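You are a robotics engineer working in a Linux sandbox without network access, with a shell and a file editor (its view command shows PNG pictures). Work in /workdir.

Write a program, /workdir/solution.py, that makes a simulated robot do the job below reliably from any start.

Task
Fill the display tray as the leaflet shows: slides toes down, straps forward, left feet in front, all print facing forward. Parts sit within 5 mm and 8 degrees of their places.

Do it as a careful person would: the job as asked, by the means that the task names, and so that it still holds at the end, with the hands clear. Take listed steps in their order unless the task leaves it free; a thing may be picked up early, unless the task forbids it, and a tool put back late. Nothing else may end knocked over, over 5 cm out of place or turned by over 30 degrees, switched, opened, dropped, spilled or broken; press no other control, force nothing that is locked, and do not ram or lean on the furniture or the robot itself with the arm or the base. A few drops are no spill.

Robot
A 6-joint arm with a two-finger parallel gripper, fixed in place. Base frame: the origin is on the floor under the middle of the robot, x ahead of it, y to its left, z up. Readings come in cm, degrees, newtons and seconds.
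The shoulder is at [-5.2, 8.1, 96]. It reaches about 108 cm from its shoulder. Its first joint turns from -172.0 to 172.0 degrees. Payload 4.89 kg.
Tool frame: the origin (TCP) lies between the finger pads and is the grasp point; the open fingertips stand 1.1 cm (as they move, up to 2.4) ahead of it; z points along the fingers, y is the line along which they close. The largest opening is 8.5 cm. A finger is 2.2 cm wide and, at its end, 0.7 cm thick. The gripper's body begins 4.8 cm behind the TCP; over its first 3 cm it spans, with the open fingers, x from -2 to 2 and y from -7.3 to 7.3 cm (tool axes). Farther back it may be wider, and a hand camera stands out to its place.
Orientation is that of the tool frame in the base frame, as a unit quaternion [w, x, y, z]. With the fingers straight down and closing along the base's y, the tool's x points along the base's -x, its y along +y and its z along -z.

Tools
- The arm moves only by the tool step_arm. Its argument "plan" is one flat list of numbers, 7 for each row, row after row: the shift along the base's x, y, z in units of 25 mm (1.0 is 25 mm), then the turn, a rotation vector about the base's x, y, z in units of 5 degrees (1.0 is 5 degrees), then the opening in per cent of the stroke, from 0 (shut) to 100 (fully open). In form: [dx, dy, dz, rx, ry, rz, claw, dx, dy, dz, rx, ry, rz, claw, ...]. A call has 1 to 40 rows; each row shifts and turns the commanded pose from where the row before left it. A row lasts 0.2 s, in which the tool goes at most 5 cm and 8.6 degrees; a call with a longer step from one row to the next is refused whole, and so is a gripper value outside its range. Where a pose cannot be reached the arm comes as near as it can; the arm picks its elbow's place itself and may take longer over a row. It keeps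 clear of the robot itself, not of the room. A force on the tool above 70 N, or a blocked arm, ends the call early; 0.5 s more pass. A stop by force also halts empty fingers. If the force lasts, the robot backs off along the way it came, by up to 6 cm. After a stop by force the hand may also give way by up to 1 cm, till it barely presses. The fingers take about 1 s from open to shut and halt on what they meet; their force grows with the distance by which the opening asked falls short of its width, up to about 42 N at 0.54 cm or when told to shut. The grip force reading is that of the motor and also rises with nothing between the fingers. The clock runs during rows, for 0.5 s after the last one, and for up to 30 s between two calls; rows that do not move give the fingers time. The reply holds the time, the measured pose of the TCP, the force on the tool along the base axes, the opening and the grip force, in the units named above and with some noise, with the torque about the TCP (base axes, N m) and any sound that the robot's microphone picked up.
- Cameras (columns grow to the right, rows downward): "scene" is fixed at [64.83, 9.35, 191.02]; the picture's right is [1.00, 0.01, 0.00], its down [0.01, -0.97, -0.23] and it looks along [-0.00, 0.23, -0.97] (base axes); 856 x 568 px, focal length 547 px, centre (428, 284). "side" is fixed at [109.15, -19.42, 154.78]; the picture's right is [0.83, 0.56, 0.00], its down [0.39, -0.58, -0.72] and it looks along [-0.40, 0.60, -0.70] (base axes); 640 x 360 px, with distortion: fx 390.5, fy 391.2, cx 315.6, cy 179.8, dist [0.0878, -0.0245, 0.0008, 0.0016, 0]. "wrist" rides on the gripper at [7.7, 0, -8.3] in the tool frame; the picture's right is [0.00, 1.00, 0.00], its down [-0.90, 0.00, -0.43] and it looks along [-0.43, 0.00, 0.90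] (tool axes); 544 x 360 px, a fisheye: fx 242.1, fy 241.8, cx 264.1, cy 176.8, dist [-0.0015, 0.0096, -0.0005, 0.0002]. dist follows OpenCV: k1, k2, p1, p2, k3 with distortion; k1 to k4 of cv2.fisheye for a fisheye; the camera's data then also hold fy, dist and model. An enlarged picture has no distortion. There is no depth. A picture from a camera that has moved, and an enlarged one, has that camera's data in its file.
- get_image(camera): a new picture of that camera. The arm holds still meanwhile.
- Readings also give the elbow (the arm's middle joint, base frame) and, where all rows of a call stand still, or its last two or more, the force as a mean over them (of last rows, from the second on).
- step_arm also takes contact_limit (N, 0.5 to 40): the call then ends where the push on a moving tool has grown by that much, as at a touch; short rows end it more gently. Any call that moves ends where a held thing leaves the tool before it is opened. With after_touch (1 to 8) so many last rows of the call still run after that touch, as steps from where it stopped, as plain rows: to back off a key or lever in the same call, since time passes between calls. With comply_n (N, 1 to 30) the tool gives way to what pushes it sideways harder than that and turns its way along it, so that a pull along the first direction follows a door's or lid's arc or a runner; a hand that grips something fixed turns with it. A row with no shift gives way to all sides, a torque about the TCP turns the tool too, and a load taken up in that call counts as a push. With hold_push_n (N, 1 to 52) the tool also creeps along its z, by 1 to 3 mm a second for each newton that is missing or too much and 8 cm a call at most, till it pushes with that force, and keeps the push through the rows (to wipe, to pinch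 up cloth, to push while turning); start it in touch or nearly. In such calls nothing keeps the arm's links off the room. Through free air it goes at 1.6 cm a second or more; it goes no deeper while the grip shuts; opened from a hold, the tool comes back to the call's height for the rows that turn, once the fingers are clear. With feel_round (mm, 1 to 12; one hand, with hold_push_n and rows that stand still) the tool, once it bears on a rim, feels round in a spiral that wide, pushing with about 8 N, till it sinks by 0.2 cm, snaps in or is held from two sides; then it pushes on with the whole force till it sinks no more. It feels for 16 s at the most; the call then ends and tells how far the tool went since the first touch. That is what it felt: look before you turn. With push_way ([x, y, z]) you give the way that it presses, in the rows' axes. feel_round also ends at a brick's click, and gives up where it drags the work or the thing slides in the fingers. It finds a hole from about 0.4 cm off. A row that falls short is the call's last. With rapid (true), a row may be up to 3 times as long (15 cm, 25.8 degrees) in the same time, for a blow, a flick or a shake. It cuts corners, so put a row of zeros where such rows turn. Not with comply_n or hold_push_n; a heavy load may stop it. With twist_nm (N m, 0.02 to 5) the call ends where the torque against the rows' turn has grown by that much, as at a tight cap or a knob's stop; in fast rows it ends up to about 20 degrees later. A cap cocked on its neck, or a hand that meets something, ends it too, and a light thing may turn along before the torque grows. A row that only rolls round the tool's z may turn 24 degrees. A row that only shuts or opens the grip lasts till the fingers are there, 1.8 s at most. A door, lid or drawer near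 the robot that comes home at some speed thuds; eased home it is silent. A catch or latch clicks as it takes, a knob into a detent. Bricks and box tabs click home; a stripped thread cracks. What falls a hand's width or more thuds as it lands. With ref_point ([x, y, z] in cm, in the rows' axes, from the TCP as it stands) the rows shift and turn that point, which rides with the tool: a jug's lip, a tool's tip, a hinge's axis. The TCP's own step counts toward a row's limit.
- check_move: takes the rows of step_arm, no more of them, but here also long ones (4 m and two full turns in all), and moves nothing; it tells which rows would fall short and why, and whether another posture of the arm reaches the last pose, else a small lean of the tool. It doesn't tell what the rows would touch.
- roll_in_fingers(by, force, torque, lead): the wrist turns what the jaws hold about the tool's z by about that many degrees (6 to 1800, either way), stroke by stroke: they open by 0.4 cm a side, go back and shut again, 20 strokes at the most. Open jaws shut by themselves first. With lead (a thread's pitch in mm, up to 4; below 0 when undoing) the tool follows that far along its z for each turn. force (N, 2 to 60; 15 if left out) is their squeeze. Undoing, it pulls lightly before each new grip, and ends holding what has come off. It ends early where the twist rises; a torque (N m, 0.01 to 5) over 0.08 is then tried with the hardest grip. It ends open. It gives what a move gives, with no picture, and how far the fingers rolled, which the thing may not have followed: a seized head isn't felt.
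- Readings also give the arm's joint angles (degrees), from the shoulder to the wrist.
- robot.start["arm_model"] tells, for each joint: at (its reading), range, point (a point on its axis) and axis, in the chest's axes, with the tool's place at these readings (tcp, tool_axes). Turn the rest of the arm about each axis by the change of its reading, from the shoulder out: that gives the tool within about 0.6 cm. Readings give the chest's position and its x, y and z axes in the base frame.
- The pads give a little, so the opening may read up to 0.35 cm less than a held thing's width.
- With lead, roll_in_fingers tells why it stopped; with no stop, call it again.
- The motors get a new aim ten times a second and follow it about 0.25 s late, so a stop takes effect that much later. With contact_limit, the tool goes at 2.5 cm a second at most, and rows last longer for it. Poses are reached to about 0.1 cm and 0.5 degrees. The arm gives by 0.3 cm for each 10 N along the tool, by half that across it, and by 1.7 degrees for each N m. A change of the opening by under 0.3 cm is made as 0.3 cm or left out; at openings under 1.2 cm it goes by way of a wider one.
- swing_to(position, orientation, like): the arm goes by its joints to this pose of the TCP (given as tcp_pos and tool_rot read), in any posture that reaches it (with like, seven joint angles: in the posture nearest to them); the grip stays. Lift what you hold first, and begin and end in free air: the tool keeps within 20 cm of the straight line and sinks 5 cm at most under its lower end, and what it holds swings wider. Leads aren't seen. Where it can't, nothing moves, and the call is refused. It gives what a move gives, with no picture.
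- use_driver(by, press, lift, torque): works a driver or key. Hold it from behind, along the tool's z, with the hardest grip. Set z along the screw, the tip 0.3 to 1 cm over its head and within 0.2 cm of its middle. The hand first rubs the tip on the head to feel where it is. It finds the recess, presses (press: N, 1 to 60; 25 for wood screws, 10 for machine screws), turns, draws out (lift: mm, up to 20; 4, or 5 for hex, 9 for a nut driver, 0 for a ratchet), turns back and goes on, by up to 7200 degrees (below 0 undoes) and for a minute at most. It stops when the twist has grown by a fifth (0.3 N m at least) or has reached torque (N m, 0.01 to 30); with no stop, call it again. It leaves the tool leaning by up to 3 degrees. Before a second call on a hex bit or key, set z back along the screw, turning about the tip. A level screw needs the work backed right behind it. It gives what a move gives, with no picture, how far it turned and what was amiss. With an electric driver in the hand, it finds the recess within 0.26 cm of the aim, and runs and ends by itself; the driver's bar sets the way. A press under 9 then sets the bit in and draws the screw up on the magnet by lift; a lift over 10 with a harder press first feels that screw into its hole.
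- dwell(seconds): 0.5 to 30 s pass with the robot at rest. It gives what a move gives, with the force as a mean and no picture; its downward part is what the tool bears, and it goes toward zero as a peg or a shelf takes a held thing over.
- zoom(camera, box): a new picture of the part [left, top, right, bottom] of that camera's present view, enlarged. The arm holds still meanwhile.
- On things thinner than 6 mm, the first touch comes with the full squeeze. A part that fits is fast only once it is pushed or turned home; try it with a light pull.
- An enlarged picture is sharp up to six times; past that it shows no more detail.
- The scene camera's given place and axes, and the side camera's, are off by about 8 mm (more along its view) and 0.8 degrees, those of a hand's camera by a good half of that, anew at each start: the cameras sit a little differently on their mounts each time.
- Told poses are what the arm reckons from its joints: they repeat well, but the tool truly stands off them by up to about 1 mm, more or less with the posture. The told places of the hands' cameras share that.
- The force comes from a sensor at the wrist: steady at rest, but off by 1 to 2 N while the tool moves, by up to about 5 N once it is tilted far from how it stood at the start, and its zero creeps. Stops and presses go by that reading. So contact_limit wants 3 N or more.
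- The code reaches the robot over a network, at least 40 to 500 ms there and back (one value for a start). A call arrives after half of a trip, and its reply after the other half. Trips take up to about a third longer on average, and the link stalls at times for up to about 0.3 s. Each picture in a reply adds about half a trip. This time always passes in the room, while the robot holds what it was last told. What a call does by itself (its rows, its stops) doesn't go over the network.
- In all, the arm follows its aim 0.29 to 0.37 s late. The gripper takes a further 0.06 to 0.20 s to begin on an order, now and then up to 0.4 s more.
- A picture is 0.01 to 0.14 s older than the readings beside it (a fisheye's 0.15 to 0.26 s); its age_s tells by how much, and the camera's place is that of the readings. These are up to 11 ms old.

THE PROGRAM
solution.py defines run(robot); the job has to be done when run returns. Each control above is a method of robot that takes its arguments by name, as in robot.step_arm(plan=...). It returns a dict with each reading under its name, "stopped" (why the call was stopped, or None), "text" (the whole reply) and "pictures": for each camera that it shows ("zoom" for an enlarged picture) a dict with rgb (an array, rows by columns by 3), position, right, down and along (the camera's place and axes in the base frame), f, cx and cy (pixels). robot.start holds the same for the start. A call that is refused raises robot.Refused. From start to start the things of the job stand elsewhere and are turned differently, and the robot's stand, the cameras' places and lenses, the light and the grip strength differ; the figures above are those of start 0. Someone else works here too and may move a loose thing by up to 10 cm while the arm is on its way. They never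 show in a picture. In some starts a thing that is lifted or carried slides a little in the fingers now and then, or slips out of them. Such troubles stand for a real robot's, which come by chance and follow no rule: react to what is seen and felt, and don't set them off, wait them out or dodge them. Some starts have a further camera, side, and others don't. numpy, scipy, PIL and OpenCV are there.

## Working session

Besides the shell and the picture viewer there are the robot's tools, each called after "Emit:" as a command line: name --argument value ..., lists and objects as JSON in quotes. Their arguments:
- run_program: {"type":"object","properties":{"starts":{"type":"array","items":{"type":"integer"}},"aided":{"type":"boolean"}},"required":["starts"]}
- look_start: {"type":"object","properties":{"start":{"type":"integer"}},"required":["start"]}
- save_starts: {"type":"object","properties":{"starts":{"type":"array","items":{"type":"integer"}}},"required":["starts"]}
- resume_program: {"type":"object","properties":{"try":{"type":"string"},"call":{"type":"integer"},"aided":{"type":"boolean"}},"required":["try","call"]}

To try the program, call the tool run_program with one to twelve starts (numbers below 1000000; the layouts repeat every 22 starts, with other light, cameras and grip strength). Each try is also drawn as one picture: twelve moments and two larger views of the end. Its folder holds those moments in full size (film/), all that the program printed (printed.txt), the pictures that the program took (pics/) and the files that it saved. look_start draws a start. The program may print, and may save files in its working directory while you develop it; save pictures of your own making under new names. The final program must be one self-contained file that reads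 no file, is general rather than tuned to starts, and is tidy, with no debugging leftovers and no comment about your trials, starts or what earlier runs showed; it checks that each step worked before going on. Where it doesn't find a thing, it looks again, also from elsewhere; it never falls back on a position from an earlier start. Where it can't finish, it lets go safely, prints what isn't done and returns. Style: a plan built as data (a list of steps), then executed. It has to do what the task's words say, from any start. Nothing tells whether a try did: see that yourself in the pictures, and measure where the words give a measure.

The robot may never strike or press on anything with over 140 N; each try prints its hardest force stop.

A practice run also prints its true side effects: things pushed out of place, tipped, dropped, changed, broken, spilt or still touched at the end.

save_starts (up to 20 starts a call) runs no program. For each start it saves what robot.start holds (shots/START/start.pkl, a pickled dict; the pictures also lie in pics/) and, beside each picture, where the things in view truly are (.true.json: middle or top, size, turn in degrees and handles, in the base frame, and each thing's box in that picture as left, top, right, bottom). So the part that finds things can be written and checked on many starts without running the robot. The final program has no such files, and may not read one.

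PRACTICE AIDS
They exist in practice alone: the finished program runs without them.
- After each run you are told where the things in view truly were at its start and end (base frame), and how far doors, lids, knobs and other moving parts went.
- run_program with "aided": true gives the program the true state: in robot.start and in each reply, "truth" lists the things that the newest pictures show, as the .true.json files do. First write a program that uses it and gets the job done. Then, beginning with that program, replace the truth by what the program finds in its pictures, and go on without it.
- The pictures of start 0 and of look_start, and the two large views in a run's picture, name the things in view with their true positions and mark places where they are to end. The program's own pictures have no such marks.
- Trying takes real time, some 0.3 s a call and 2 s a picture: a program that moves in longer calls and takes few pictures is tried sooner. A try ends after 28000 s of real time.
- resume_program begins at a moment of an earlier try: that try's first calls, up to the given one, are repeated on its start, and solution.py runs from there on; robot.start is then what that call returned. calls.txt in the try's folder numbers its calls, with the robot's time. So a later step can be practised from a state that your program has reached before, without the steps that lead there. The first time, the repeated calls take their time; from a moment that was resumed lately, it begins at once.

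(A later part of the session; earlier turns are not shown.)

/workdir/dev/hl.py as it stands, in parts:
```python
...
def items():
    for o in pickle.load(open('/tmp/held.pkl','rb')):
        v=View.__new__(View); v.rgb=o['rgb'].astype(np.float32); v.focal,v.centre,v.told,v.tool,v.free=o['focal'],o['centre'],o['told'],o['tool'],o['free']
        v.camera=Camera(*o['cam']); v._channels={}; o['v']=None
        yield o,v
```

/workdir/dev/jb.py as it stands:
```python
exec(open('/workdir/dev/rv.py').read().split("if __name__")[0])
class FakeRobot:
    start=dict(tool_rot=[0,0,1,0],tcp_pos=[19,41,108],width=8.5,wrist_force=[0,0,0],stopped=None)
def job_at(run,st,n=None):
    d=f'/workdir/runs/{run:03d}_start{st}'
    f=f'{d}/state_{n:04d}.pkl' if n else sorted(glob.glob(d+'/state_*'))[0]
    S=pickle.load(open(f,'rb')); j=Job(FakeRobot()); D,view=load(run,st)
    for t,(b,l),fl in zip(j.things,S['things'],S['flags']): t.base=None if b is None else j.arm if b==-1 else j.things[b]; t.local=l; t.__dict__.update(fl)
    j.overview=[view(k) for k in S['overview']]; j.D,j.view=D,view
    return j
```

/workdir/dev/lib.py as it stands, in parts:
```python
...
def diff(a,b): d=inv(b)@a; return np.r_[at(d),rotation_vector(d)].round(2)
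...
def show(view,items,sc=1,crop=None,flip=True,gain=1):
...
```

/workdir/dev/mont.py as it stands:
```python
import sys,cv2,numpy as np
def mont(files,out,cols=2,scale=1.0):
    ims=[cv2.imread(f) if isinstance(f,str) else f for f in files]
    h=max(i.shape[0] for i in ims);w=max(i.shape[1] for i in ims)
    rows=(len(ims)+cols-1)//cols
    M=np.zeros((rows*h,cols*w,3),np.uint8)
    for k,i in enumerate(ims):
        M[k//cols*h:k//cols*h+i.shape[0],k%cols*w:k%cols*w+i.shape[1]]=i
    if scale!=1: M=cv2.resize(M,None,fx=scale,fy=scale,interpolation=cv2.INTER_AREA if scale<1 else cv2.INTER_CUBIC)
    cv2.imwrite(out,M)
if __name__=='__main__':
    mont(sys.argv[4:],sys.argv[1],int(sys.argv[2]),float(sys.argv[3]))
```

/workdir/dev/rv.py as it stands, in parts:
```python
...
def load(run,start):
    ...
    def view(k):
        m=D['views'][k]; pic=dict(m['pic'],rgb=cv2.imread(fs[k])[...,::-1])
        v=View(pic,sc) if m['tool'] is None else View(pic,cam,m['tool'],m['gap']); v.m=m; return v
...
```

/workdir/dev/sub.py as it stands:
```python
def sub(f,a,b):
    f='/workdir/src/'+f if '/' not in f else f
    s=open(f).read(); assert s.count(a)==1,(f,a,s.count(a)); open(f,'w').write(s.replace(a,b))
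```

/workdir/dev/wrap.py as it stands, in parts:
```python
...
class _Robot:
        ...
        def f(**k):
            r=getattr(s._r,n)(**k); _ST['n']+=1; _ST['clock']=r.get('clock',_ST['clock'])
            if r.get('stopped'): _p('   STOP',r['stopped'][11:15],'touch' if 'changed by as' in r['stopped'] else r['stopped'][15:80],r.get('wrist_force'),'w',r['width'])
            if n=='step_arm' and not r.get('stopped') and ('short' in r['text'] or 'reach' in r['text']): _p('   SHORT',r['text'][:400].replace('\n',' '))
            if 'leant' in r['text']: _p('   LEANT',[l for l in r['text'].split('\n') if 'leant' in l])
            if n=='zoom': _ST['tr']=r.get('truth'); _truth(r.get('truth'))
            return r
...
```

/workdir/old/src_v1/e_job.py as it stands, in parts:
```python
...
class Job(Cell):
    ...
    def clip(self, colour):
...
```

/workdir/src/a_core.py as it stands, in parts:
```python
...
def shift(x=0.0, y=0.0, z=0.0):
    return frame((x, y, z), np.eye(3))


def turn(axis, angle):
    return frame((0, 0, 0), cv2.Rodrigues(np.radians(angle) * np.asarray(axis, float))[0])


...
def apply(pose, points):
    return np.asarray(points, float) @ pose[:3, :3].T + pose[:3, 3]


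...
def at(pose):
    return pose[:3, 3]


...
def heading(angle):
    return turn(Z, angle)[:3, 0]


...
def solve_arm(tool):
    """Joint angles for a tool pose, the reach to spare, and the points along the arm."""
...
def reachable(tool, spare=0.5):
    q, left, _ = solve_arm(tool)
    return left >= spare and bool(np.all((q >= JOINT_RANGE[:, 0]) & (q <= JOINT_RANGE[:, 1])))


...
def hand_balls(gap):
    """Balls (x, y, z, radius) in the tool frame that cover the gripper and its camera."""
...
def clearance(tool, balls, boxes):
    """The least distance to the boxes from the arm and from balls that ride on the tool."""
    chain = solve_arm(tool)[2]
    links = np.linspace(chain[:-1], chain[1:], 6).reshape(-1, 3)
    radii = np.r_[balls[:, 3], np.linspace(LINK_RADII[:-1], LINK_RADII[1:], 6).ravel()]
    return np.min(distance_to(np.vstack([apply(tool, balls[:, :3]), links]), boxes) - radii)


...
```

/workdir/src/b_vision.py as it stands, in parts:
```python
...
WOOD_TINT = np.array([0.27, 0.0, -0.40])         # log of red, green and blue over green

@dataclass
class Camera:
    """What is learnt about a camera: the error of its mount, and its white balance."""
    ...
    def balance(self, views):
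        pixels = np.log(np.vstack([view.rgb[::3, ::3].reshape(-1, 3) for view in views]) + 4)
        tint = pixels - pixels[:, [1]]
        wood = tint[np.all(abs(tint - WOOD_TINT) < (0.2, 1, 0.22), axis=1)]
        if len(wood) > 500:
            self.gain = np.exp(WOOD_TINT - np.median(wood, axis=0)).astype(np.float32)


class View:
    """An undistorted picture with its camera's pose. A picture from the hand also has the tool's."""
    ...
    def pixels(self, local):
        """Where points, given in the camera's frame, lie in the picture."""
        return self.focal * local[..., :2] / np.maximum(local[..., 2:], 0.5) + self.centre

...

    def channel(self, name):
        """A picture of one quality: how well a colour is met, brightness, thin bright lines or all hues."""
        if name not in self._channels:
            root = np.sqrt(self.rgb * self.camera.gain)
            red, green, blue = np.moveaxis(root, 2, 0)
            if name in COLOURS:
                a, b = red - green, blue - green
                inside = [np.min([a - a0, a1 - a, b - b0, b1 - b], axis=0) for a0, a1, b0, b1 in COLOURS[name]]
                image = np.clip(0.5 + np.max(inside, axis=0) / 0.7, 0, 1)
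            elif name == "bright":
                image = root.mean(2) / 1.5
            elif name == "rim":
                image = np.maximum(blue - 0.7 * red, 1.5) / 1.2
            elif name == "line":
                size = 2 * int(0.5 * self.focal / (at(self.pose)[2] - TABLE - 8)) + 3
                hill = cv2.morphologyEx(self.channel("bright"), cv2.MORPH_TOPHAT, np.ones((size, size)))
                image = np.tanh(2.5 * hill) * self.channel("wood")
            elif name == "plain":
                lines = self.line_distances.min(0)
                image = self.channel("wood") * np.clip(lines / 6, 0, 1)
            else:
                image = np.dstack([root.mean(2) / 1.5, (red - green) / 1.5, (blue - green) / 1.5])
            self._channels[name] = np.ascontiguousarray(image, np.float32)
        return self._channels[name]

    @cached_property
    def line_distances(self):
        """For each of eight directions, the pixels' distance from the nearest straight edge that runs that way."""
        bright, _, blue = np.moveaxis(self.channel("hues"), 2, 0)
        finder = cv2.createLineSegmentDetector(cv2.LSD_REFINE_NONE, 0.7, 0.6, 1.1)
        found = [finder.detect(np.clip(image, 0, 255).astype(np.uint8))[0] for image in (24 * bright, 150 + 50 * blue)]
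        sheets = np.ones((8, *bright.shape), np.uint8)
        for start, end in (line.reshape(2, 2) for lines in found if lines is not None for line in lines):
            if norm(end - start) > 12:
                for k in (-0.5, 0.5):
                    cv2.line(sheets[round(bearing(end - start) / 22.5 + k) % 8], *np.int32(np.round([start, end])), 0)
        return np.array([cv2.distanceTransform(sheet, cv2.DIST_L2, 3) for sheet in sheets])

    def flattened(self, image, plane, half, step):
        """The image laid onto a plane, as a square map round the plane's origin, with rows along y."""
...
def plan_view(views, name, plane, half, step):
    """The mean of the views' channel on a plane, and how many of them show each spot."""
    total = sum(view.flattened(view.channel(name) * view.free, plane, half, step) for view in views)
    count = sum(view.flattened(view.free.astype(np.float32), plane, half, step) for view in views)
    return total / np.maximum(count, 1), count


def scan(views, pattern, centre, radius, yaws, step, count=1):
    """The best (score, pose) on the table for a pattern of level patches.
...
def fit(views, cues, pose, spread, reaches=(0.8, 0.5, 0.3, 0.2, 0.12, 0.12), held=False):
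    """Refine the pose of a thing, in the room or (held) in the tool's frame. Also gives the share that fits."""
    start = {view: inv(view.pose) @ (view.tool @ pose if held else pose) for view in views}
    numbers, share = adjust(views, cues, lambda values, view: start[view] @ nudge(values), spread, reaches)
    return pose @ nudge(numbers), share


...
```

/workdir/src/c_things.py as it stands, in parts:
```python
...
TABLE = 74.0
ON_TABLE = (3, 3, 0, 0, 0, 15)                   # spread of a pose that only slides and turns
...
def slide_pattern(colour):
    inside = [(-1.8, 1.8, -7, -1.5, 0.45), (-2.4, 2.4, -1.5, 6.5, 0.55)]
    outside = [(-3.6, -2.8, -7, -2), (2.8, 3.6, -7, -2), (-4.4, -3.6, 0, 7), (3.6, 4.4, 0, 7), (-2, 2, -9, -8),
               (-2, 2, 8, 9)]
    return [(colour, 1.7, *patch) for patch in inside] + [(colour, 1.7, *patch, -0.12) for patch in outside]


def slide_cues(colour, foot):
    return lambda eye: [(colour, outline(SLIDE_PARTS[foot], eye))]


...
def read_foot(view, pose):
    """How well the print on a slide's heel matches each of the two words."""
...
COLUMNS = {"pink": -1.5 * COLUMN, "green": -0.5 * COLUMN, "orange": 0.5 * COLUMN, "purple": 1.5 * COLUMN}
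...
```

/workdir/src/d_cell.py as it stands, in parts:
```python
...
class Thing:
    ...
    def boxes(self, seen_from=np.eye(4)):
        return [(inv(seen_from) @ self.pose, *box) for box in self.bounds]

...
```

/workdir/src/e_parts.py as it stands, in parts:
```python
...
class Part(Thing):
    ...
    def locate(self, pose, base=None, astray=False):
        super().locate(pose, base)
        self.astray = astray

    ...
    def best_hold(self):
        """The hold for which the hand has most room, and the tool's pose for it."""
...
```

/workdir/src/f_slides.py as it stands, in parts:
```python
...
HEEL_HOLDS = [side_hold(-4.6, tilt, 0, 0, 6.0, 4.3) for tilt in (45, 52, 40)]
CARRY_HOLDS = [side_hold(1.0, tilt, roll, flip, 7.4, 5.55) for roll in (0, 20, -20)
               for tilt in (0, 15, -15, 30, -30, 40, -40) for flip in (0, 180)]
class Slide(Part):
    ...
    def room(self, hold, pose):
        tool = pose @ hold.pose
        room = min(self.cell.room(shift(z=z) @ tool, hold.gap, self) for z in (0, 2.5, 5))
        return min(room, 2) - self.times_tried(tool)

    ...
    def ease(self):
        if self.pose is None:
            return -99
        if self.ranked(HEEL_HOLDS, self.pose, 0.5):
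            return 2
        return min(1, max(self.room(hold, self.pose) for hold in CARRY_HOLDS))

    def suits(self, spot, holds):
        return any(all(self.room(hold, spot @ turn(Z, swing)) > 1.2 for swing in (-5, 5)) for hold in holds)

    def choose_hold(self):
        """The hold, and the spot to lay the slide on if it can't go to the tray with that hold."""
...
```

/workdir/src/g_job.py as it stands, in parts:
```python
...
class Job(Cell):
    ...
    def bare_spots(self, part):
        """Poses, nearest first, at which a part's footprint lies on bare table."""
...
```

```bash
cd /workdir && cp -r src old/src_v16 && cat > dev/t_or5.py <<'E'
exec(open('/workdir/dev/rv.py').read().split("if __name__")[0])
O=pickle.load(open('/workdir/dev/or.pkl','rb')); rows=[]
for o in O:
    if len(sys.argv)>1 and o['s'] not in sys.argv[1:]: continue
    v=View(dict(o['m']['pic'],rgb=cv2.imread(o['file'])[...,::-1]),Camera(*o['cam']),o['m']['tool'],o['m']['gap'])
    t=o['t']; foot='left' if 'left' in t['name'] else 'right'
    true=shift(*t['centre'][:2],TABLE)@turn(Z,t['yaw']); cues=slide_cues('orange',foot)
    (score,pose),=scan([v],slide_pattern('orange'),at(true)+(1,0.5,0),4,np.arange(0,180,5),0.3)
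    pose,sh=max((fit([v],cues,pose@turn(Z,k),ON_TABLE) for k in (0,180)),key=share_of)
    m=read_foot(v,pose); pose,sh=fit([v],cues,pose,ON_TABLE,(0.3,0.2,0.12))
    e=diff(pose,true); rows.append((o['s'],score,sh,m[foot],min(m.values()),e[0],e[1],e[5]))
rows.sort(key=lambda r:r[2])
for r in rows[:18]: print(r[0],' '.join(f'{x:6.2f}' for x in r[1:]))
A=np.array([r[1:] for r in rows]); print(np.percentile(A,[0,5,50,95,100],axis=0).round(2))
E
python3 dev/t_or5.py
python3 - <<'E'
exec(open('/workdir/dev/sub.py').read())
sub('b_vision.py','''@dataclass
class Camera:''','''def wood_tint(pixels):
    """By how much the wood among these pixels is off its own tint, and its share of them."""
    logs = np.log(pixels.reshape(-1, 3) + 4)
    tint = logs - logs[:, [1]] - WOOD_TINT
    wood = tint[np.all(abs(tint) < (0.2, 1, 0.22), axis=1)]
    return np.float32(np.median(wood, axis=0) if len(wood) > 500 else np.zeros(3)), len(wood) / len(tint)


@dataclass
class Camera:''')
sub('b_vision.py','''        pixels = np.log(np.vstack([view.rgb[::3, ::3].reshape(-1, 3) for view in views]) + 4)
        tint = pixels - pixels[:, [1]]
        wood = tint[np.all(abs(tint - WOOD_TINT) < (0.2, 1, 0.22), axis=1)]
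        if len(wood) > 500:
            self.gain = np.exp(WOOD_TINT - np.median(wood, axis=0)).astype(np.float32)
''','''        self.gain = np.exp(-wood_tint(np.vstack([view.rgb[::3, ::3].reshape(-1, 3) for view in views]))[0])
''')
sub('b_vision.py','''    def channel(self, name):''','''    @cached_property
    def gain(self):
        """The camera's white balance, or the picture's own where a warm lamp makes the wood look orange."""
        tint, share = wood_tint(self.rgb[::4, ::4] * self.camera.gain)
        return self.camera.gain * np.exp(-tint if share > 0.35 and tint[2] < -0.04 else np.float32(0))

    def channel(self, name):''')
sub('b_vision.py','np.sqrt(self.rgb * self.camera.gain)','np.sqrt(self.rgb * self.gain)')
E
python3 dev/t_or5.py
```

```text
204   0.60   0.16   0.23   0.15  -0.66  -0.17 164.33
204   0.60   0.21   0.24   0.19  -0.51  -0.48  -8.70
204   0.55   0.23   0.22   0.22   2.66  -0.66 152.88
204   0.62   0.23   0.26   0.18  -0.54  -0.49  -8.55
204   0.59   0.24   0.27   0.19  -0.49  -0.42  -8.46
159   0.93   0.34   0.90   0.34  -0.01   0.13  -1.97
150   0.98   0.35   0.89   0.32  -0.16   0.00  -0.09
155   0.98   0.35   0.89   0.34  -0.18   0.08  -1.01
197   0.98   0.35   0.89   0.32  -0.12   0.20  -0.86
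184   0.98   0.35   0.86   0.32  -0.24  -0.04  -1.13
168   0.92   0.37   0.88   0.30  -0.16   0.18  -1.83
278   0.98   0.38   0.85   0.34  -0.19   0.01  -0.79
170   0.98   0.38   0.87   0.33  -0.09   0.07  -0.97
125   0.98   0.38   0.88   0.35   0.01   0.11  -0.94
123   0.98   0.38   0.88   0.35  -0.22   0.02  -1.21
128   0.98   0.38   0.89   0.33  -0.11   0.08  -1.31
124   0.98   0.39   0.87   0.35  -0.09   0.01  -1.54
238   0.98   0.39   0.87   0.32  -0.09  -0.02  -0.72
[[  0.55   0.16   0.22   0.15  -0.66  -0.66  -8.7 ]
 [  0.65   0.35   0.81   0.25  -0.24  -0.34  -2.12]
 [  0.9    0.53   0.87   0.29  -0.01  -0.06  -0.93]
 [  0.98   0.74   0.9    0.35   0.23   0.12   1.08]
 [  0.99   0.82   0.92   0.35   2.66   0.21 164.33]]
204   0.70   0.24   0.24   0.20  -0.46  -0.51  -7.82
204   0.70   0.25   0.27   0.19  -0.46  -0.45  -7.99
204   0.70   0.28   0.27   0.20  -0.41  -0.48  -7.03
204   0.71   0.28   0.26   0.18  -0.50  -0.53  -7.88
159   0.93   0.34   0.90   0.34  -0.01   0.13  -1.97
150   0.98   0.35   0.89   0.32  -0.16   0.00  -0.09
155   0.98   0.35   0.89   0.34  -0.18   0.08  -1.01
197   0.98   0.35   0.89   0.32  -0.12   0.20  -0.86
184   0.98   0.35   0.86   0.32  -0.24  -0.04  -1.13
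168   0.92   0.37   0.88   0.30  -0.16   0.18  -1.83
278   0.98   0.38   0.85   0.34  -0.19   0.01  -0.79
170   0.98   0.38   0.87   0.33  -0.09   0.07  -0.97
125   0.98   0.38   0.88   0.35   0.01   0.11  -0.94
123   0.98   0.38   0.88   0.35  -0.22   0.02  -1.21
128   0.98   0.38   0.89   0.33  -0.11   0.08  -1.31
124   0.98   0.39   0.87   0.35  -0.09   0.01  -1.54
238   0.98   0.39   0.87   0.32  -0.09  -0.02  -0.72
166   0.98   0.39   0.89   0.35  -0.01  -0.04  -1.56
[[ 0.63  0.24  0.24  0.18 -0.5  -0.53 -7.99]
 [ 0.72  0.36  0.81  0.25 -0.24 -0.34 -2.16]
 [ 0.9   0.56  0.87  0.29 -0.02 -0.06 -0.93]
 [ 0.98  0.74  0.9   0.35  0.23  0.12  0.98]
 [ 0.99  0.82  0.92  0.35  0.33  0.2   1.77]]
```

```bash
cd /workdir && cat > dev/t_or6.py <<'E'
exec(open('/workdir/dev/rv.py').read().split("if __name__")[0])
O=pickle.load(open('/workdir/dev/or.pkl','rb')); ims=[]
sel=[o for o in O if o['s']=='204']; sel=[sel[2],sel[-1]]+[o for o in O if o['s'] in('159','257','197')][1::2]
for o in sel:
    v=View(dict(o['m']['pic'],rgb=cv2.imread(o['file'])[...,::-1]),Camera(*o['cam']),o['m']['tool'],o['m']['gap'])
    t=o['t']; foot='left' if 'left' in t['name'] else 'right'
    true=shift(*t['centre'][:2],TABLE)@turn(Z,t['yaw']); cues=slide_cues('orange',foot)
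    c=v.pixels(apply(inv(v.pose),t['centre'])).astype(int); cr=lambda x:x[max(0,c[1]-150):c[1]+150,max(0,c[0]-150):c[0]+150]
    g=lambda x:cv2.cvtColor(np.clip(x*255,0,255).astype(np.uint8),cv2.COLOR_GRAY2BGR)
    root=np.sqrt(v.rgb*v.gain)
    ims+=[cr(x) for x in (show(v,[(cues,true)],flip=False),g(v.channel('orange')),g((v.rgb[...,0]-225)/30),g((root[...,0]-root[...,2])/8),g((root[...,0]-root[...,2])/root[...,0]*1.6))]
mont(ims,'/workdir/v/a.png',5)
E
python3 dev/t_or6.py
```

```text
(no output)
```

View /workdir/v/a.png

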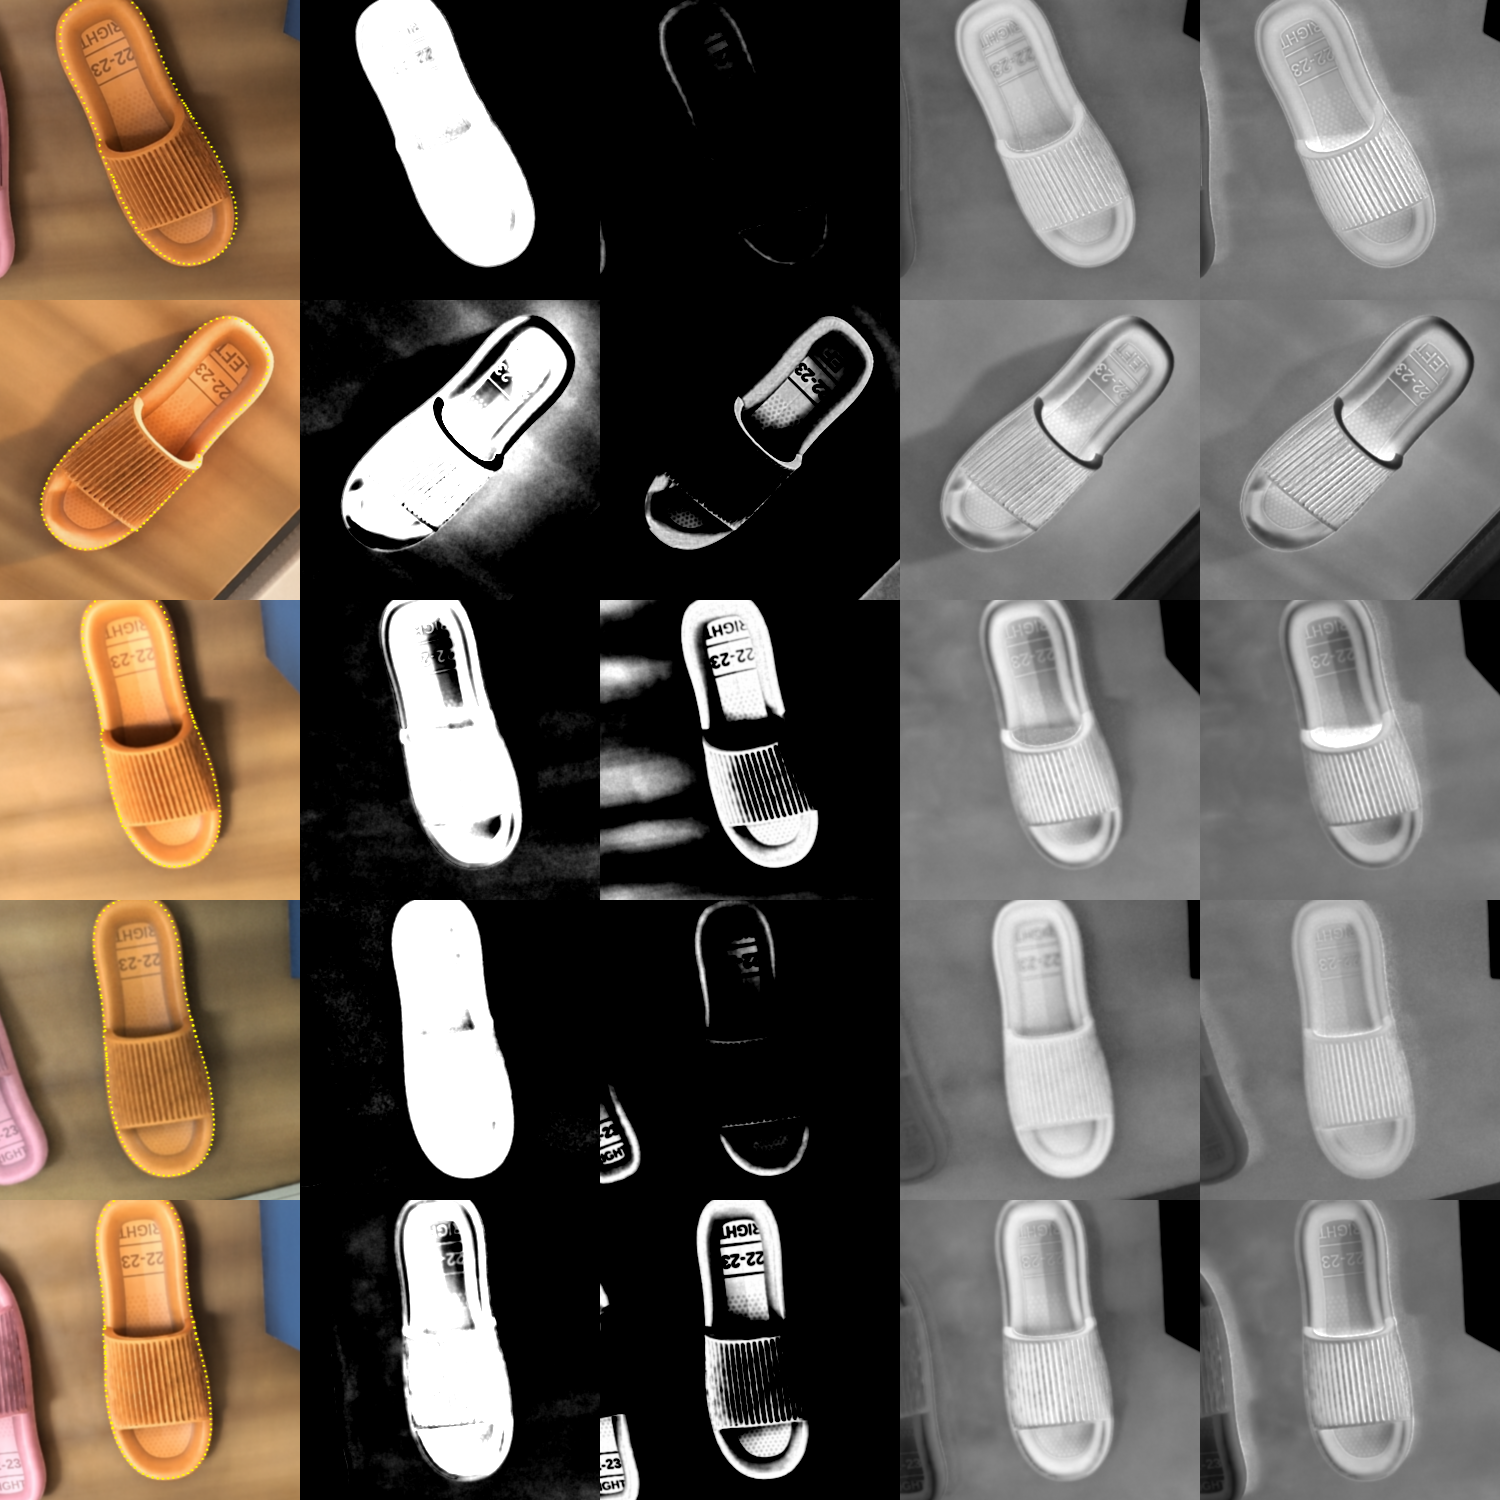

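```bash
cd /workdir && cat > dev/t_or7.py <<'E'
exec(open('/workdir/dev/rv.py').read().split("if __name__")[0])
O=pickle.load(open('/workdir/dev/or.pkl','rb')); R={}
for o in O:
    v=View(dict(o['m']['pic'],rgb=cv2.imread(o['file'])[...,::-1]),Camera(*o['cam']),o['m']['tool'],o['m']['gap'])
    t=o['t']; foot='left' if 'left' in t['name'] else 'right'
    true=shift(*t['centre'][:2],TABLE)@turn(Z,t['yaw'])
    (score,p0),=scan([v],slide_pattern('orange'),at(true)+(1,0.5,0),4,np.arange(0,180,5),0.3)
    C=dict(col=slide_cues('orange',foot),hues=slide_cues('hues',foot),both=lambda eye:slide_cues('orange',foot)(eye)+slide_cues('hues',foot)(eye))
    for n,cues in C.items():
        pose,sh=max((fit([v],cues,p0@turn(Z,k),ON_TABLE) for k in (0,180)),key=share_of)
        m=read_foot(v,pose); pose,sh=fit([v],cues,pose,ON_TABLE,(0.3,0.2,0.12))
        e=diff(pose,true); R.setdefault(n,[]).append((o['s'],score,sh,m[foot],min(m.values()),e[0],e[1],e[5]))
for n,rows in R.items():
    print(n); rows.sort(key=lambda r:r[3])
    for r in rows[:7]: print(r[0],' '.join(f'{x:6.2f}' for x in r[1:]))
    A=np.array([r[1:] for r in rows]); print(np.percentile(A,[0,5,50,95,100],axis=0).round(2))
E
python3 dev/t_or7.py
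```

```text
col
204   0.70   0.24   0.24   0.20  -0.46  -0.51  -7.82
204   0.71   0.28   0.26   0.18  -0.50  -0.53  -7.88
204   0.70   0.28   0.27   0.20  -0.41  -0.48  -7.03
204   0.70   0.25   0.27   0.19  -0.46  -0.45  -7.99
158   0.89   0.65   0.80   0.27   0.20  -0.19  -1.54
183   0.90   0.64   0.80   0.26   0.10  -0.12  -1.29
142   0.90   0.68   0.80   0.26   0.15  -0.24  -0.72
[[ 0.63  0.24  0.24  0.18 -0.5  -0.53 -7.99]
 [ 0.72  0.36  0.81  0.25 -0.24 -0.34 -2.16]
 [ 0.9   0.56  0.87  0.29 -0.02 -0.06 -0.93]
 [ 0.98  0.74  0.9   0.35  0.23  0.12  0.98]
 [ 0.99  0.82  0.92  0.35  0.33  0.2   1.77]]
hues
204   0.70   0.50   0.15   0.15  -0.50   0.48 170.21
144   0.98   0.69   0.20   0.20  -0.36   0.03 -175.63
120   0.98   0.66   0.20   0.20   0.19   0.15 179.53
169   0.98   0.56   0.20   0.20   0.09   0.00 -178.29
158   0.98   0.65   0.21   0.21   0.13   0.11 178.33
228   0.96   0.58   0.21   0.21   0.10  -0.04 179.49
164   0.98   0.50   0.21   0.21   0.09   0.12 -179.76
[[   0.63    0.49    0.15    0.13   -0.5    -0.32 -179.76]
 [   0.72    0.53    0.22    0.21   -0.2    -0.22  -89.09]
 [   0.9     0.68    0.86    0.28    0.04   -0.01   -1.05]
 [   0.98    0.77    0.9     0.35    0.2     0.12  174.27]
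 [   0.99    0.88    0.91    0.35    0.26    0.48  179.99]]
both
204   0.70   0.38   0.25   0.14  -0.11  -0.30 169.50
204   0.70   0.40   0.25   0.14  -0.11  -0.31 169.76
204   0.71   0.38   0.25   0.15  -0.11  -0.31 169.85
204   0.70   0.29   0.28   0.28  -0.58  -0.33  -8.77
257   0.81   0.72   0.78   0.28  -0.07  -0.17   1.13
156   0.90   0.67   0.79   0.29   0.17  -0.19  -0.58
133   0.90   0.66   0.80   0.27   0.17  -0.25  -0.54
[[  0.63   0.29   0.25   0.14  -0.58  -0.38  -8.77]
 [  0.72   0.46   0.82   0.25  -0.22  -0.25  -2.08]
 [  0.9    0.61   0.87   0.29  -0.03  -0.05  -0.85]
 [  0.98   0.72   0.91   0.35   0.22   0.12   1.02]
 [  0.99   0.78   0.92   0.36   0.3    0.16 169.85]]
```

```bash
cd /workdir && cat > dev/t_or8.py <<'E'
exec(open('/workdir/dev/rv.py').read().split("if __name__")[0])
O=pickle.load(open('/workdir/dev/or.pkl','rb')); rows=[]
for o in O:
    v=View(dict(o['m']['pic'],rgb=cv2.imread(o['file'])[...,::-1]),Camera(*o['cam']),o['m']['tool'],o['m']['gap'])
    t=o['t']; foot='left' if 'left' in t['name'] else 'right'
    true=shift(*t['centre'][:2],TABLE)@turn(Z,t['yaw'])
    (score,p0),=scan([v],slide_pattern('orange'),at(true)+(1,0.5,0),4,np.arange(0,180,5),0.3)
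    cues=slide_cues('hues',foot)
    F=[fit([v],cues,p0@turn(Z,k+s),ON_TABLE) for k in (0,180) for s in (-8,0,8)]
    if o['s']=='204': print([(round(s,2),round(max(read_foot(v,p).values()),2),diff(p,true)[[0,1,5]].tolist()) for p,s in F])
    pose,sh=max(F,key=lambda f:f[1]+max(read_foot(v,f[0]).values()))
    m=read_foot(v,pose); pose,sh=fit([v],cues,pose,ON_TABLE,(0.3,0.2,0.12))
    e=diff(pose,true); rows.append((o['s'],score,sh,m[foot],min(m.values()),e[0],e[1],e[5]))
rows.sort(key=lambda r:r[3])
for r in rows[:7]: print(r[0],' '.join(f'{x:6.2f}' for x in r[1:]))
A=np.array([r[1:] for r in rows]); print(np.percentile(A,[0,5,50,95,100],axis=0).round(2))
E
python3 dev/t_or8.py
```

```text
[(np.float64(0.61), np.float32(0.91), [-0.06, 0.03, -0.54]), (np.float64(0.81), np.float32(0.88), [-0.14, -0.09, 0.81]), (np.float64(0.76), np.float32(0.86), [-0.05, -0.11, 2.18]), (np.float64(0.52), np.float32(0.25), [-0.28, 0.16, 172.69]), (np.float64(0.62), np.float32(0.28), [0.14, 0.1, 179.25]), (np.float64(0.59), np.float32(0.21), [-0.06, -0.07, -172.88])]
[(np.float64(0.59), np.float32(0.24), [0.08, -0.02, 174.54]), (np.float64(0.62), np.float32(0.25), [-0.12, 0.46, 177.64]), (np.float64(0.45), np.float32(0.22), [-0.01, 0.12, -171.77]), (np.float64(0.78), np.float32(0.87), [0.12, -0.08, -2.07]), (np.float64(0.77), np.float32(0.87), [0.12, -0.08, -2.06]), (np.float64(0.82), np.float32(0.87), [0.08, -0.1, 0.85])]
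[(np.float64(0.63), np.float32(0.25), [0.09, -0.04, 174.96]), (np.float64(0.63), np.float32(0.24), [-0.1, 0.44, 177.45]), (np.float64(0.5), np.float32(0.21), [-0.1, 0.25, -170.92]), (np.float64(0.67), np.float32(0.84), [0.09, 0.08, -1.18]), (np.float64(0.74), np.float32(0.88), [0.19, 0.1, -0.43]), (np.float64(0.7), np.float32(0.88), [0.12, -0.1, 0.69])]
[(np.float64(0.64), np.float32(0.91), [-0.03, 0.07, -0.78]), (np.float64(0.77), np.float32(0.86), [-0.1, -0.07, 0.86]), (np.float64(0.78), np.float32(0.87), [-0.01, -0.07, 2.2]), (np.float64(0.55), np.float32(0.24), [-0.19, 0.21, 172.96]), (np.float64(0.64), np.float32(0.23), [0.2, 0.14, 179.62]), (np.float64(0.59), np.float32(0.24), [-0.03, 0.06, -174.16])]
[(np.float64(0.69), np.float32(0.89), [-0.03, 0.03, -0.94]), (np.float64(0.7), np.float32(0.87), [-0.04, 0.03, -0.92]), (np.float64(0.73), np.float32(0.88), [-0.03, -0.16, 2.2]), (np.float64(0.53), np.float32(0.24), [-0.17, 0.11, 173.74]), (np.float64(0.62), np.float32(0.25), [0.19, 0.05, 179.33]), (np.float64(0.57), np.float32(0.21), [-0.0, -0.04, -173.15])]
[(np.float64(0.63), np.float32(0.9), [-0.06, 0.04, -0.67]), (np.float64(0.81), np.float32(0.9), [-0.12, -0.08, 0.73]), (np.float64(0.76), np.float32(0.84), [-0.02, -0.08, 2.14]), (np.float64(0.56), np.float32(0.23), [-0.19, 0.19, 173.0]), (np.float64(0.66), np.float32(0.24), [0.11, 0.05, -179.35]), (np.float64(0.55), np.float32(0.22), [-0.07, -0.05, -173.86])]
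[(np.float64(0.61), np.float32(0.89), [-0.02, 0.03, -0.6]), (np.float64(0.78), np.float32(0.88), [-0.09, -0.11, 0.83]), (np.float64(0.78), np.float32(0.86), [0.0, -0.1, 2.14]), (np.float64(0.52), np.float32(0.23), [-0.22, 0.16, 173.27]), (np.float64(0.57), np.float32(0.23), [-0.01, 0.02, -178.41]), (np.float64(0.53), np.float32(0.2), [-0.0, -0.04, -173.14])]
[(np.float64(0.42), np.float32(0.22), [-0.28, -0.25, 162.54]), (np.float64(0.52), np.float32(0.25), [-0.1, -0.31, 169.44]), (np.float64(0.47), np.float32(0.25), [-0.51, 0.01, 178.64]), (np.float64(0.38), np.float32(0.16), [-0.22, -0.02, -17.44]), (np.float64(0.44), np.float32(0.28), [-0.61, -0.38, -8.68]), (np.float64(0.76), np.float32(0.9), [-0.1, -0.15, -1.74])]
[(np.float64(0.42), np.float32(0.27), [-0.03, -0.15, 164.18]), (np.float64(0.48), np.float32(0.26), [-0.1, -0.31, 169.56]), (np.float64(0.48), np.float32(0.26), [-0.49, 0.03, 178.5]), (np.float64(0.37), np.float32(0.15), [-0.36, -0.1, -18.72]), (np.float64(0.38), np.float32(0.26), [-0.54, -0.39, -8.45]), (np.float64(0.75), np.float32(0.9), [-0.09, -0.13, -1.67])]
[(np.float64(0.52), np.float32(0.24), [-0.83, -0.07, 161.34]), (np.float64(0.5), np.float32(0.24), [-0.47, 0.45, 169.82]), (np.float64(0.48), np.float32(0.26), [-0.54, 0.17, 179.02]), (np.float64(0.33), np.float32(0.16), [-0.36, 0.22, -20.49]), (np.float64(0.43), np.float32(0.37), [-0.59, 0.23, -7.69]), (np.float64(0.72), np.float32(0.89), [-0.16, 0.16, -1.14])]
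[(np.float64(0.42), np.float32(0.24), [-0.31, -0.2, 163.08]), (np.float64(0.48), np.float32(0.25), [-0.1, -0.29, 169.53]), (np.float64(0.49), np.float32(0.26), [-0.42, 0.16, 178.8]), (np.float64(0.34), np.float32(0.15), [-0.3, -0.03, -18.28]), (np.float64(0.34), np.float32(0.43), [-0.45, -0.26, -7.47]), (np.float64(0.78), np.float32(0.89), [-0.08, -0.11, -1.74])]
156   0.90   0.70   0.80   0.30   0.14  -0.15  -0.93
123   0.90   0.71   0.80   0.26   0.26  -0.12  -1.36
192   0.90   0.75   0.80   0.27   0.13   0.00  -1.41
129   0.90   0.69   0.81   0.26   0.06  -0.15  -1.31
139   0.89   0.65   0.82   0.25   0.14   0.02  -0.73
168   0.92   0.76   0.82   0.32  -0.18  -0.17   1.91
257   0.81   0.88   0.82   0.28   0.06   0.09  -0.06
[[ 0.63  0.5   0.8   0.25 -0.28 -0.36 -2.56]
 [ 0.72  0.56  0.82  0.26 -0.19 -0.24 -2.  ]
 [ 0.9   0.68  0.87  0.3  -0.01 -0.04 -0.84]
 [ 0.98  0.8   0.9   0.35  0.19  0.12  1.68]
 [ 0.99  0.88  0.92  0.35  0.26  0.18  3.38]]
```

```bash
cd /workdir && grep -E "^\[39[1-8] " runs/068_start204/log.txt | cut -c1-160; cat > dev/t_or9.py <<'E'
exec(open('/workdir/dev/rv.py').read().split("if __name__")[0])
# take-check views: share with colour / hues at the right pose and at displaced poses
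rng=np.random.default_rng(0); G=[];B=[]
for d in sorted(glob.glob('/workdir/runs/06[28]*/dev.pkl')):
    r,s=d.split('/')[-2].split('_start'); D,view=load(r,s)
    for f in D['fits']:
        if f['who']=='take<advance' and 'slide' in (f['part'] or '') and 'orange' in f['part']:
            v=view(f['views'][0]); col,foot=f['part'].split()[:2]
            def test(p):
                out=[]
                for n in (col,'hues'):
                    q,sh=fit([v],slide_cues(n,foot),p,(0.5,0.5,0,0,0,3)); out+=[sh,norm(at(q)-at(p))]
                return out
            g=test(f['start']); G.append([int(s)]+g)
            if g[1]<0.4:
              for _ in range(4):
                a=rng.uniform(0,360); dist=rng.uniform(1.5,8); B.append([dist]+test(shift(*dist*heading(a))@f['start']@turn(Z,rng.normal(0,5))))
G=np.array(G);B=np.array(B); print(G[np.argsort(G[:,1])][:10].round(2)); print(np.percentile(G,[0,5,50,100],axis=0).round(2))
print('moved'); print(B[np.argsort(-B[:,3])][:10].round(2)); print(B[np.argsort(-B[:,1])][:5].round(2)); print(len(B))
E
python3 dev/t_or9.py
```

```text
[391 991s]   scan examine<find orange [(0.61, [20.6, 90.1], 115)]
[391 991s]   fit examine<find [123] [-0.25 -0.55  0.    0.    0.    3.76] 0.45
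[391 991s]   fit examine<find [123] [-0.18  0.28  0.    0.    0.    1.65] 0.32
[391 991s]   fit examine<find [123] [ 0.   -0.01  0.    0.    0.    0.16] 0.46
[391 991s]   choose_hold take<advance carry 0 room 2.0 to [-38.36 -12.97   0.  ]
[393 996s]   fit take<advance [124] [-0.01 -0.04  0.    0.    0.   -1.37] 0.43
[394 1000s]   lower take<advance left 0.02 off [ 0.07 -0.   -0.02  0.14 -0.08 -0.27] F [-0.46  0.03 -0.04] w 7.45
[395 1003s]   grip seize<take 0.0 -> 3.31
[397 1005s]    held orange left- centre err [ 0.04  0.28 -0.08] tilt err 0
[397 1005s]   fit fitted<sight [125] [-0.01 -0.02 -0.01 -0.39  0.01  0.5 ] 0.82
[[193.     0.     0.     0.16   0.21]
 [273.     0.     0.     0.01   0.18]
 [274.     0.01   0.03   0.24   0.28]
 [191.     0.33   0.1    0.69   0.21]
 [238.     0.39   0.03   0.58   0.08]
 [196.     0.4    0.17   0.68   0.24]
 [257.     0.4    0.04   0.66   0.28]
 [232.     0.4    0.04   0.77   0.19]
 [185.     0.41   0.05   0.61   0.07]
 [186.     0.42   0.18   0.57   0.21]]
[[184.     0.     0.     0.01   0.01]
 [185.     0.39   0.02   0.57   0.05]
 [197.     0.49   0.1    0.7    0.14]
 [295.     0.75   0.45   0.81   0.41]]
moved
[[3.22 0.19 0.22 0.66 0.19]
 [1.76 0.2  0.29 0.61 0.28]
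 [4.14 0.11 0.22 0.58 0.15]
 [2.3  0.19 0.49 0.56 0.31]
 [4.08 0.   0.   0.56 0.34]
 [1.5  0.24 0.72 0.56 0.28]
 [6.22 0.22 0.22 0.54 0.19]
 [3.39 0.22 0.51 0.53 0.18]
 [1.64 0.55 0.88 0.51 0.46]
 [2.62 0.16 0.33 0.5  0.25]]
[[1.64 0.55 0.88 0.51 0.46]
 [1.68 0.45 0.78 0.5  0.49]
 [1.66 0.41 0.78 0.43 0.61]
 [1.56 0.38 0.88 0.48 0.44]
 [5.88 0.28 0.66 0.22 0.09]]
348
```

```bash
cd /workdir && cat > dev/t_274.py <<'E'
exec(open('/workdir/dev/jb.py').read())
j=job_at(68,274,232); s=j.parts['orange right slide']
print('heel',[round(s.room(h,s.pose),2) for h in HEEL_HOLDS]); 
print('carry',[(k,round(s.room(h,s.pose),2)) for k,h in enumerate(CARRY_HOLDS) if s.room(h,s.pose)>-0.5])
print({n:round(p.ease(),2) for n,p in j.parts.items() if 'slide' in n})
print(len(j.bare_spots(s)))
try:
    h,tool=s.best_hold(); print(h.cost,h.gap,h.width,at(h.pose),h.pose[:3,2],j.room(tool,h.gap,s))
except Trouble as e: print(e)
j.parts['pink right slide'].locate(j.parts['pink right slide'].target,j.tray)
print('heel',[round(s.room(h,s.pose),2) for h in HEEL_HOLDS]); 
print('carry',[(k,round(s.room(h,s.pose),2)) for k,h in enumerate(CARRY_HOLDS) if s.room(h,s.pose)>-0.5])
for t in j.things:
    if t is not s and t.local is not None:
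        print(getattr(t,'name',type(t).__name__),[round(clearance(s.pose@h.pose,hand_balls(h.gap),t.boxes()),1) for h in HEEL_HOLDS],end='; ')
print([solve_arm(s.pose@h.pose)[:2] for h in HEEL_HOLDS])
E
python3 dev/t_274.py
```

```text
heel [np.float64(0.43), np.float64(0.4), np.float64(0.49)]
carry [(0, np.float64(1.11)), (1, np.float64(1.57)), (2, np.float64(0.33)), (3, np.float64(0.33)), (6, np.float64(0.45)), (7, np.float64(0.45)), (10, np.float64(0.6)), (11, np.float64(0.6)), (14, np.float64(-0.23)), (15, np.float64(1.48)), (16, np.float64(1.02)), (17, np.float64(1.02)), (20, np.float64(0.78)), (21, np.float64(0.78)), (24, np.float64(0.59)), (25, np.float64(0.59))]
{'pink right slide': 1, 'pink left slide': 2, 'green right slide': 1, 'green left slide': 1, 'orange right slide': 1, 'orange left slide': 1, 'purple right slide': 2, 'purple left slide': 2}
1822
0.04 7.4 5.55 [-0.    1.    2.11] [ 0.  0. -1.] 1.095637150643694
heel [np.float64(1.92), np.float64(1.0), np.float64(1.82)]
carry [(0, np.float64(1.11)), (1, np.float64(1.57)), (2, np.float64(0.33)), (3, np.float64(0.33)), (6, np.float64(0.45)), (7, np.float64(0.45)), (10, np.float64(0.6)), (11, np.float64(0.6)), (14, np.float64(-0.23)), (15, 2), (16, 2), (17, 2), (20, 2), (21, 2), (24, 2), (25, 2)]
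Tray [np.float64(1.9), np.float64(2.1), np.float64(1.8)]; Thing [np.float64(11.1), np.float64(11.2), np.float64(11.0)]; Thing [np.float64(11.0), np.float64(9.9), np.float64(12.0)]; Thing [np.float64(9.6), np.float64(9.7), np.float64(9.5)]; Thing [np.float64(10.2), np.float64(9.6), np.float64(10.6)]; Rail [np.float64(5.5), np.float64(3.2), np.float64(7.4)]; long divider [np.float64(2.6), np.float64(2.8), np.float64(2.3)]; header [np.float64(7.0), np.float64(7.1), np.float64(7.0)]; star [np.float64(3.0), np.float64(1.9), np.float64(4.6)]; left short divider [np.float64(22.2), np.float64(22.4), np.float64(22.1)]; middle short divider [np.float64(15.5), np.float64(15.7), np.float64(15.4)]; right short divider [np.float64(8.7), np.float64(8.8), np.float64(8.6)]; pink right slide [np.float64(23.1), np.float64(23.3), np.float64(23.0)]; pink left slide [np.float64(33.6), np.float64(33.5), np.float64(33.6)]; green right slide [np.float64(34.0), np.float64(34.1), np.float64(34.0)]; green left slide [np.float64(3.3), np.float64(1.0), np.float64(5.0)]; orange left slide [np.float64(51.4), np.float64(51.5), np.float64(51.3)]; purple right slide [np.float64(41.3), np.float64(41.3), np.float64(41.3)]; purple left slide [np.float64(2.8), np.float64(1.0), np.float64(4.1)]; pink clip [np.float64(14.8), np.float64(14.1), np.float64(15.7)]; green clip [np.float64(25.0), np.float64(24.7), np.float64(25.4)]; orange clip [np.float64(10.1), np.float64(8.8), np.float64(11.4)]; purple clip [np.float64(19.8), np.float64(19.3), np.float64(20.4)]; Thing [np.float64(13.9), np.float64(12.1), np.float64(15.2)]; [(array([ 27.79 ,  55.159,  92.11 , 188.514,  70.125, 158.808]), np.float64(24.95290633782877)), (array([ 26.827,  57.983,  93.411, 199.424,  67.019, 160.651]), np.float64(25.62269116083793)), (array([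 28.513,  53.66 ,  90.412, 180.602,  72.428, 157.827]), np.float64(24.08976411042199))]
```

```bash
cd /workdir && cat > dev/t_274.py <<'E'
exec(open('/workdir/dev/jb.py').read())
j=job_at(68,274,232); s=j.parts['orange right slide']
bare=j.bare_spots(s); P=np.array([apply(inv(j.tray.pose),at(b)) for b in bare]); print(P.min(0),P.max(0))
print(sum(reachable(b@CARRY_HOLDS[1].pose) for b in bare), sum(s.suits(b,HEEL_HOLDS[:1]) for b in bare), sum(s.suits(b,CARRY_HOLDS[:2]) for b in bare))
try: print(s.choose_hold())
except Trouble as e: print(e)
half,step,centre=120,0.5,at(j.tray.pose)
table=sum(plan_view(j.overview,name,shift(*centre),half,step)[0] for name in ("wood",*COLUMNS))
im=cv2.cvtColor(np.uint8(np.clip(table,0,1)*200),cv2.COLOR_GRAY2BGR)
for b in bare:
    p=((at(b)-centre)[:2]/step+half).astype(int); im[p[1],p[0]]=(0,255,0) if reachable(b@CARRY_HOLDS[1].pose) else (0,0,255)
cv2.imwrite('/workdir/v/a.png',cv2.resize(im[::-1],None,fx=3,fy=3,interpolation=cv2.INTER_NEAREST))
E
python3 dev/t_274.py
```

```text
[-43.229  13.793   0.   ] [ 2.326 37.152  0.   ]
0 0 0
the hand has no room to take it
```

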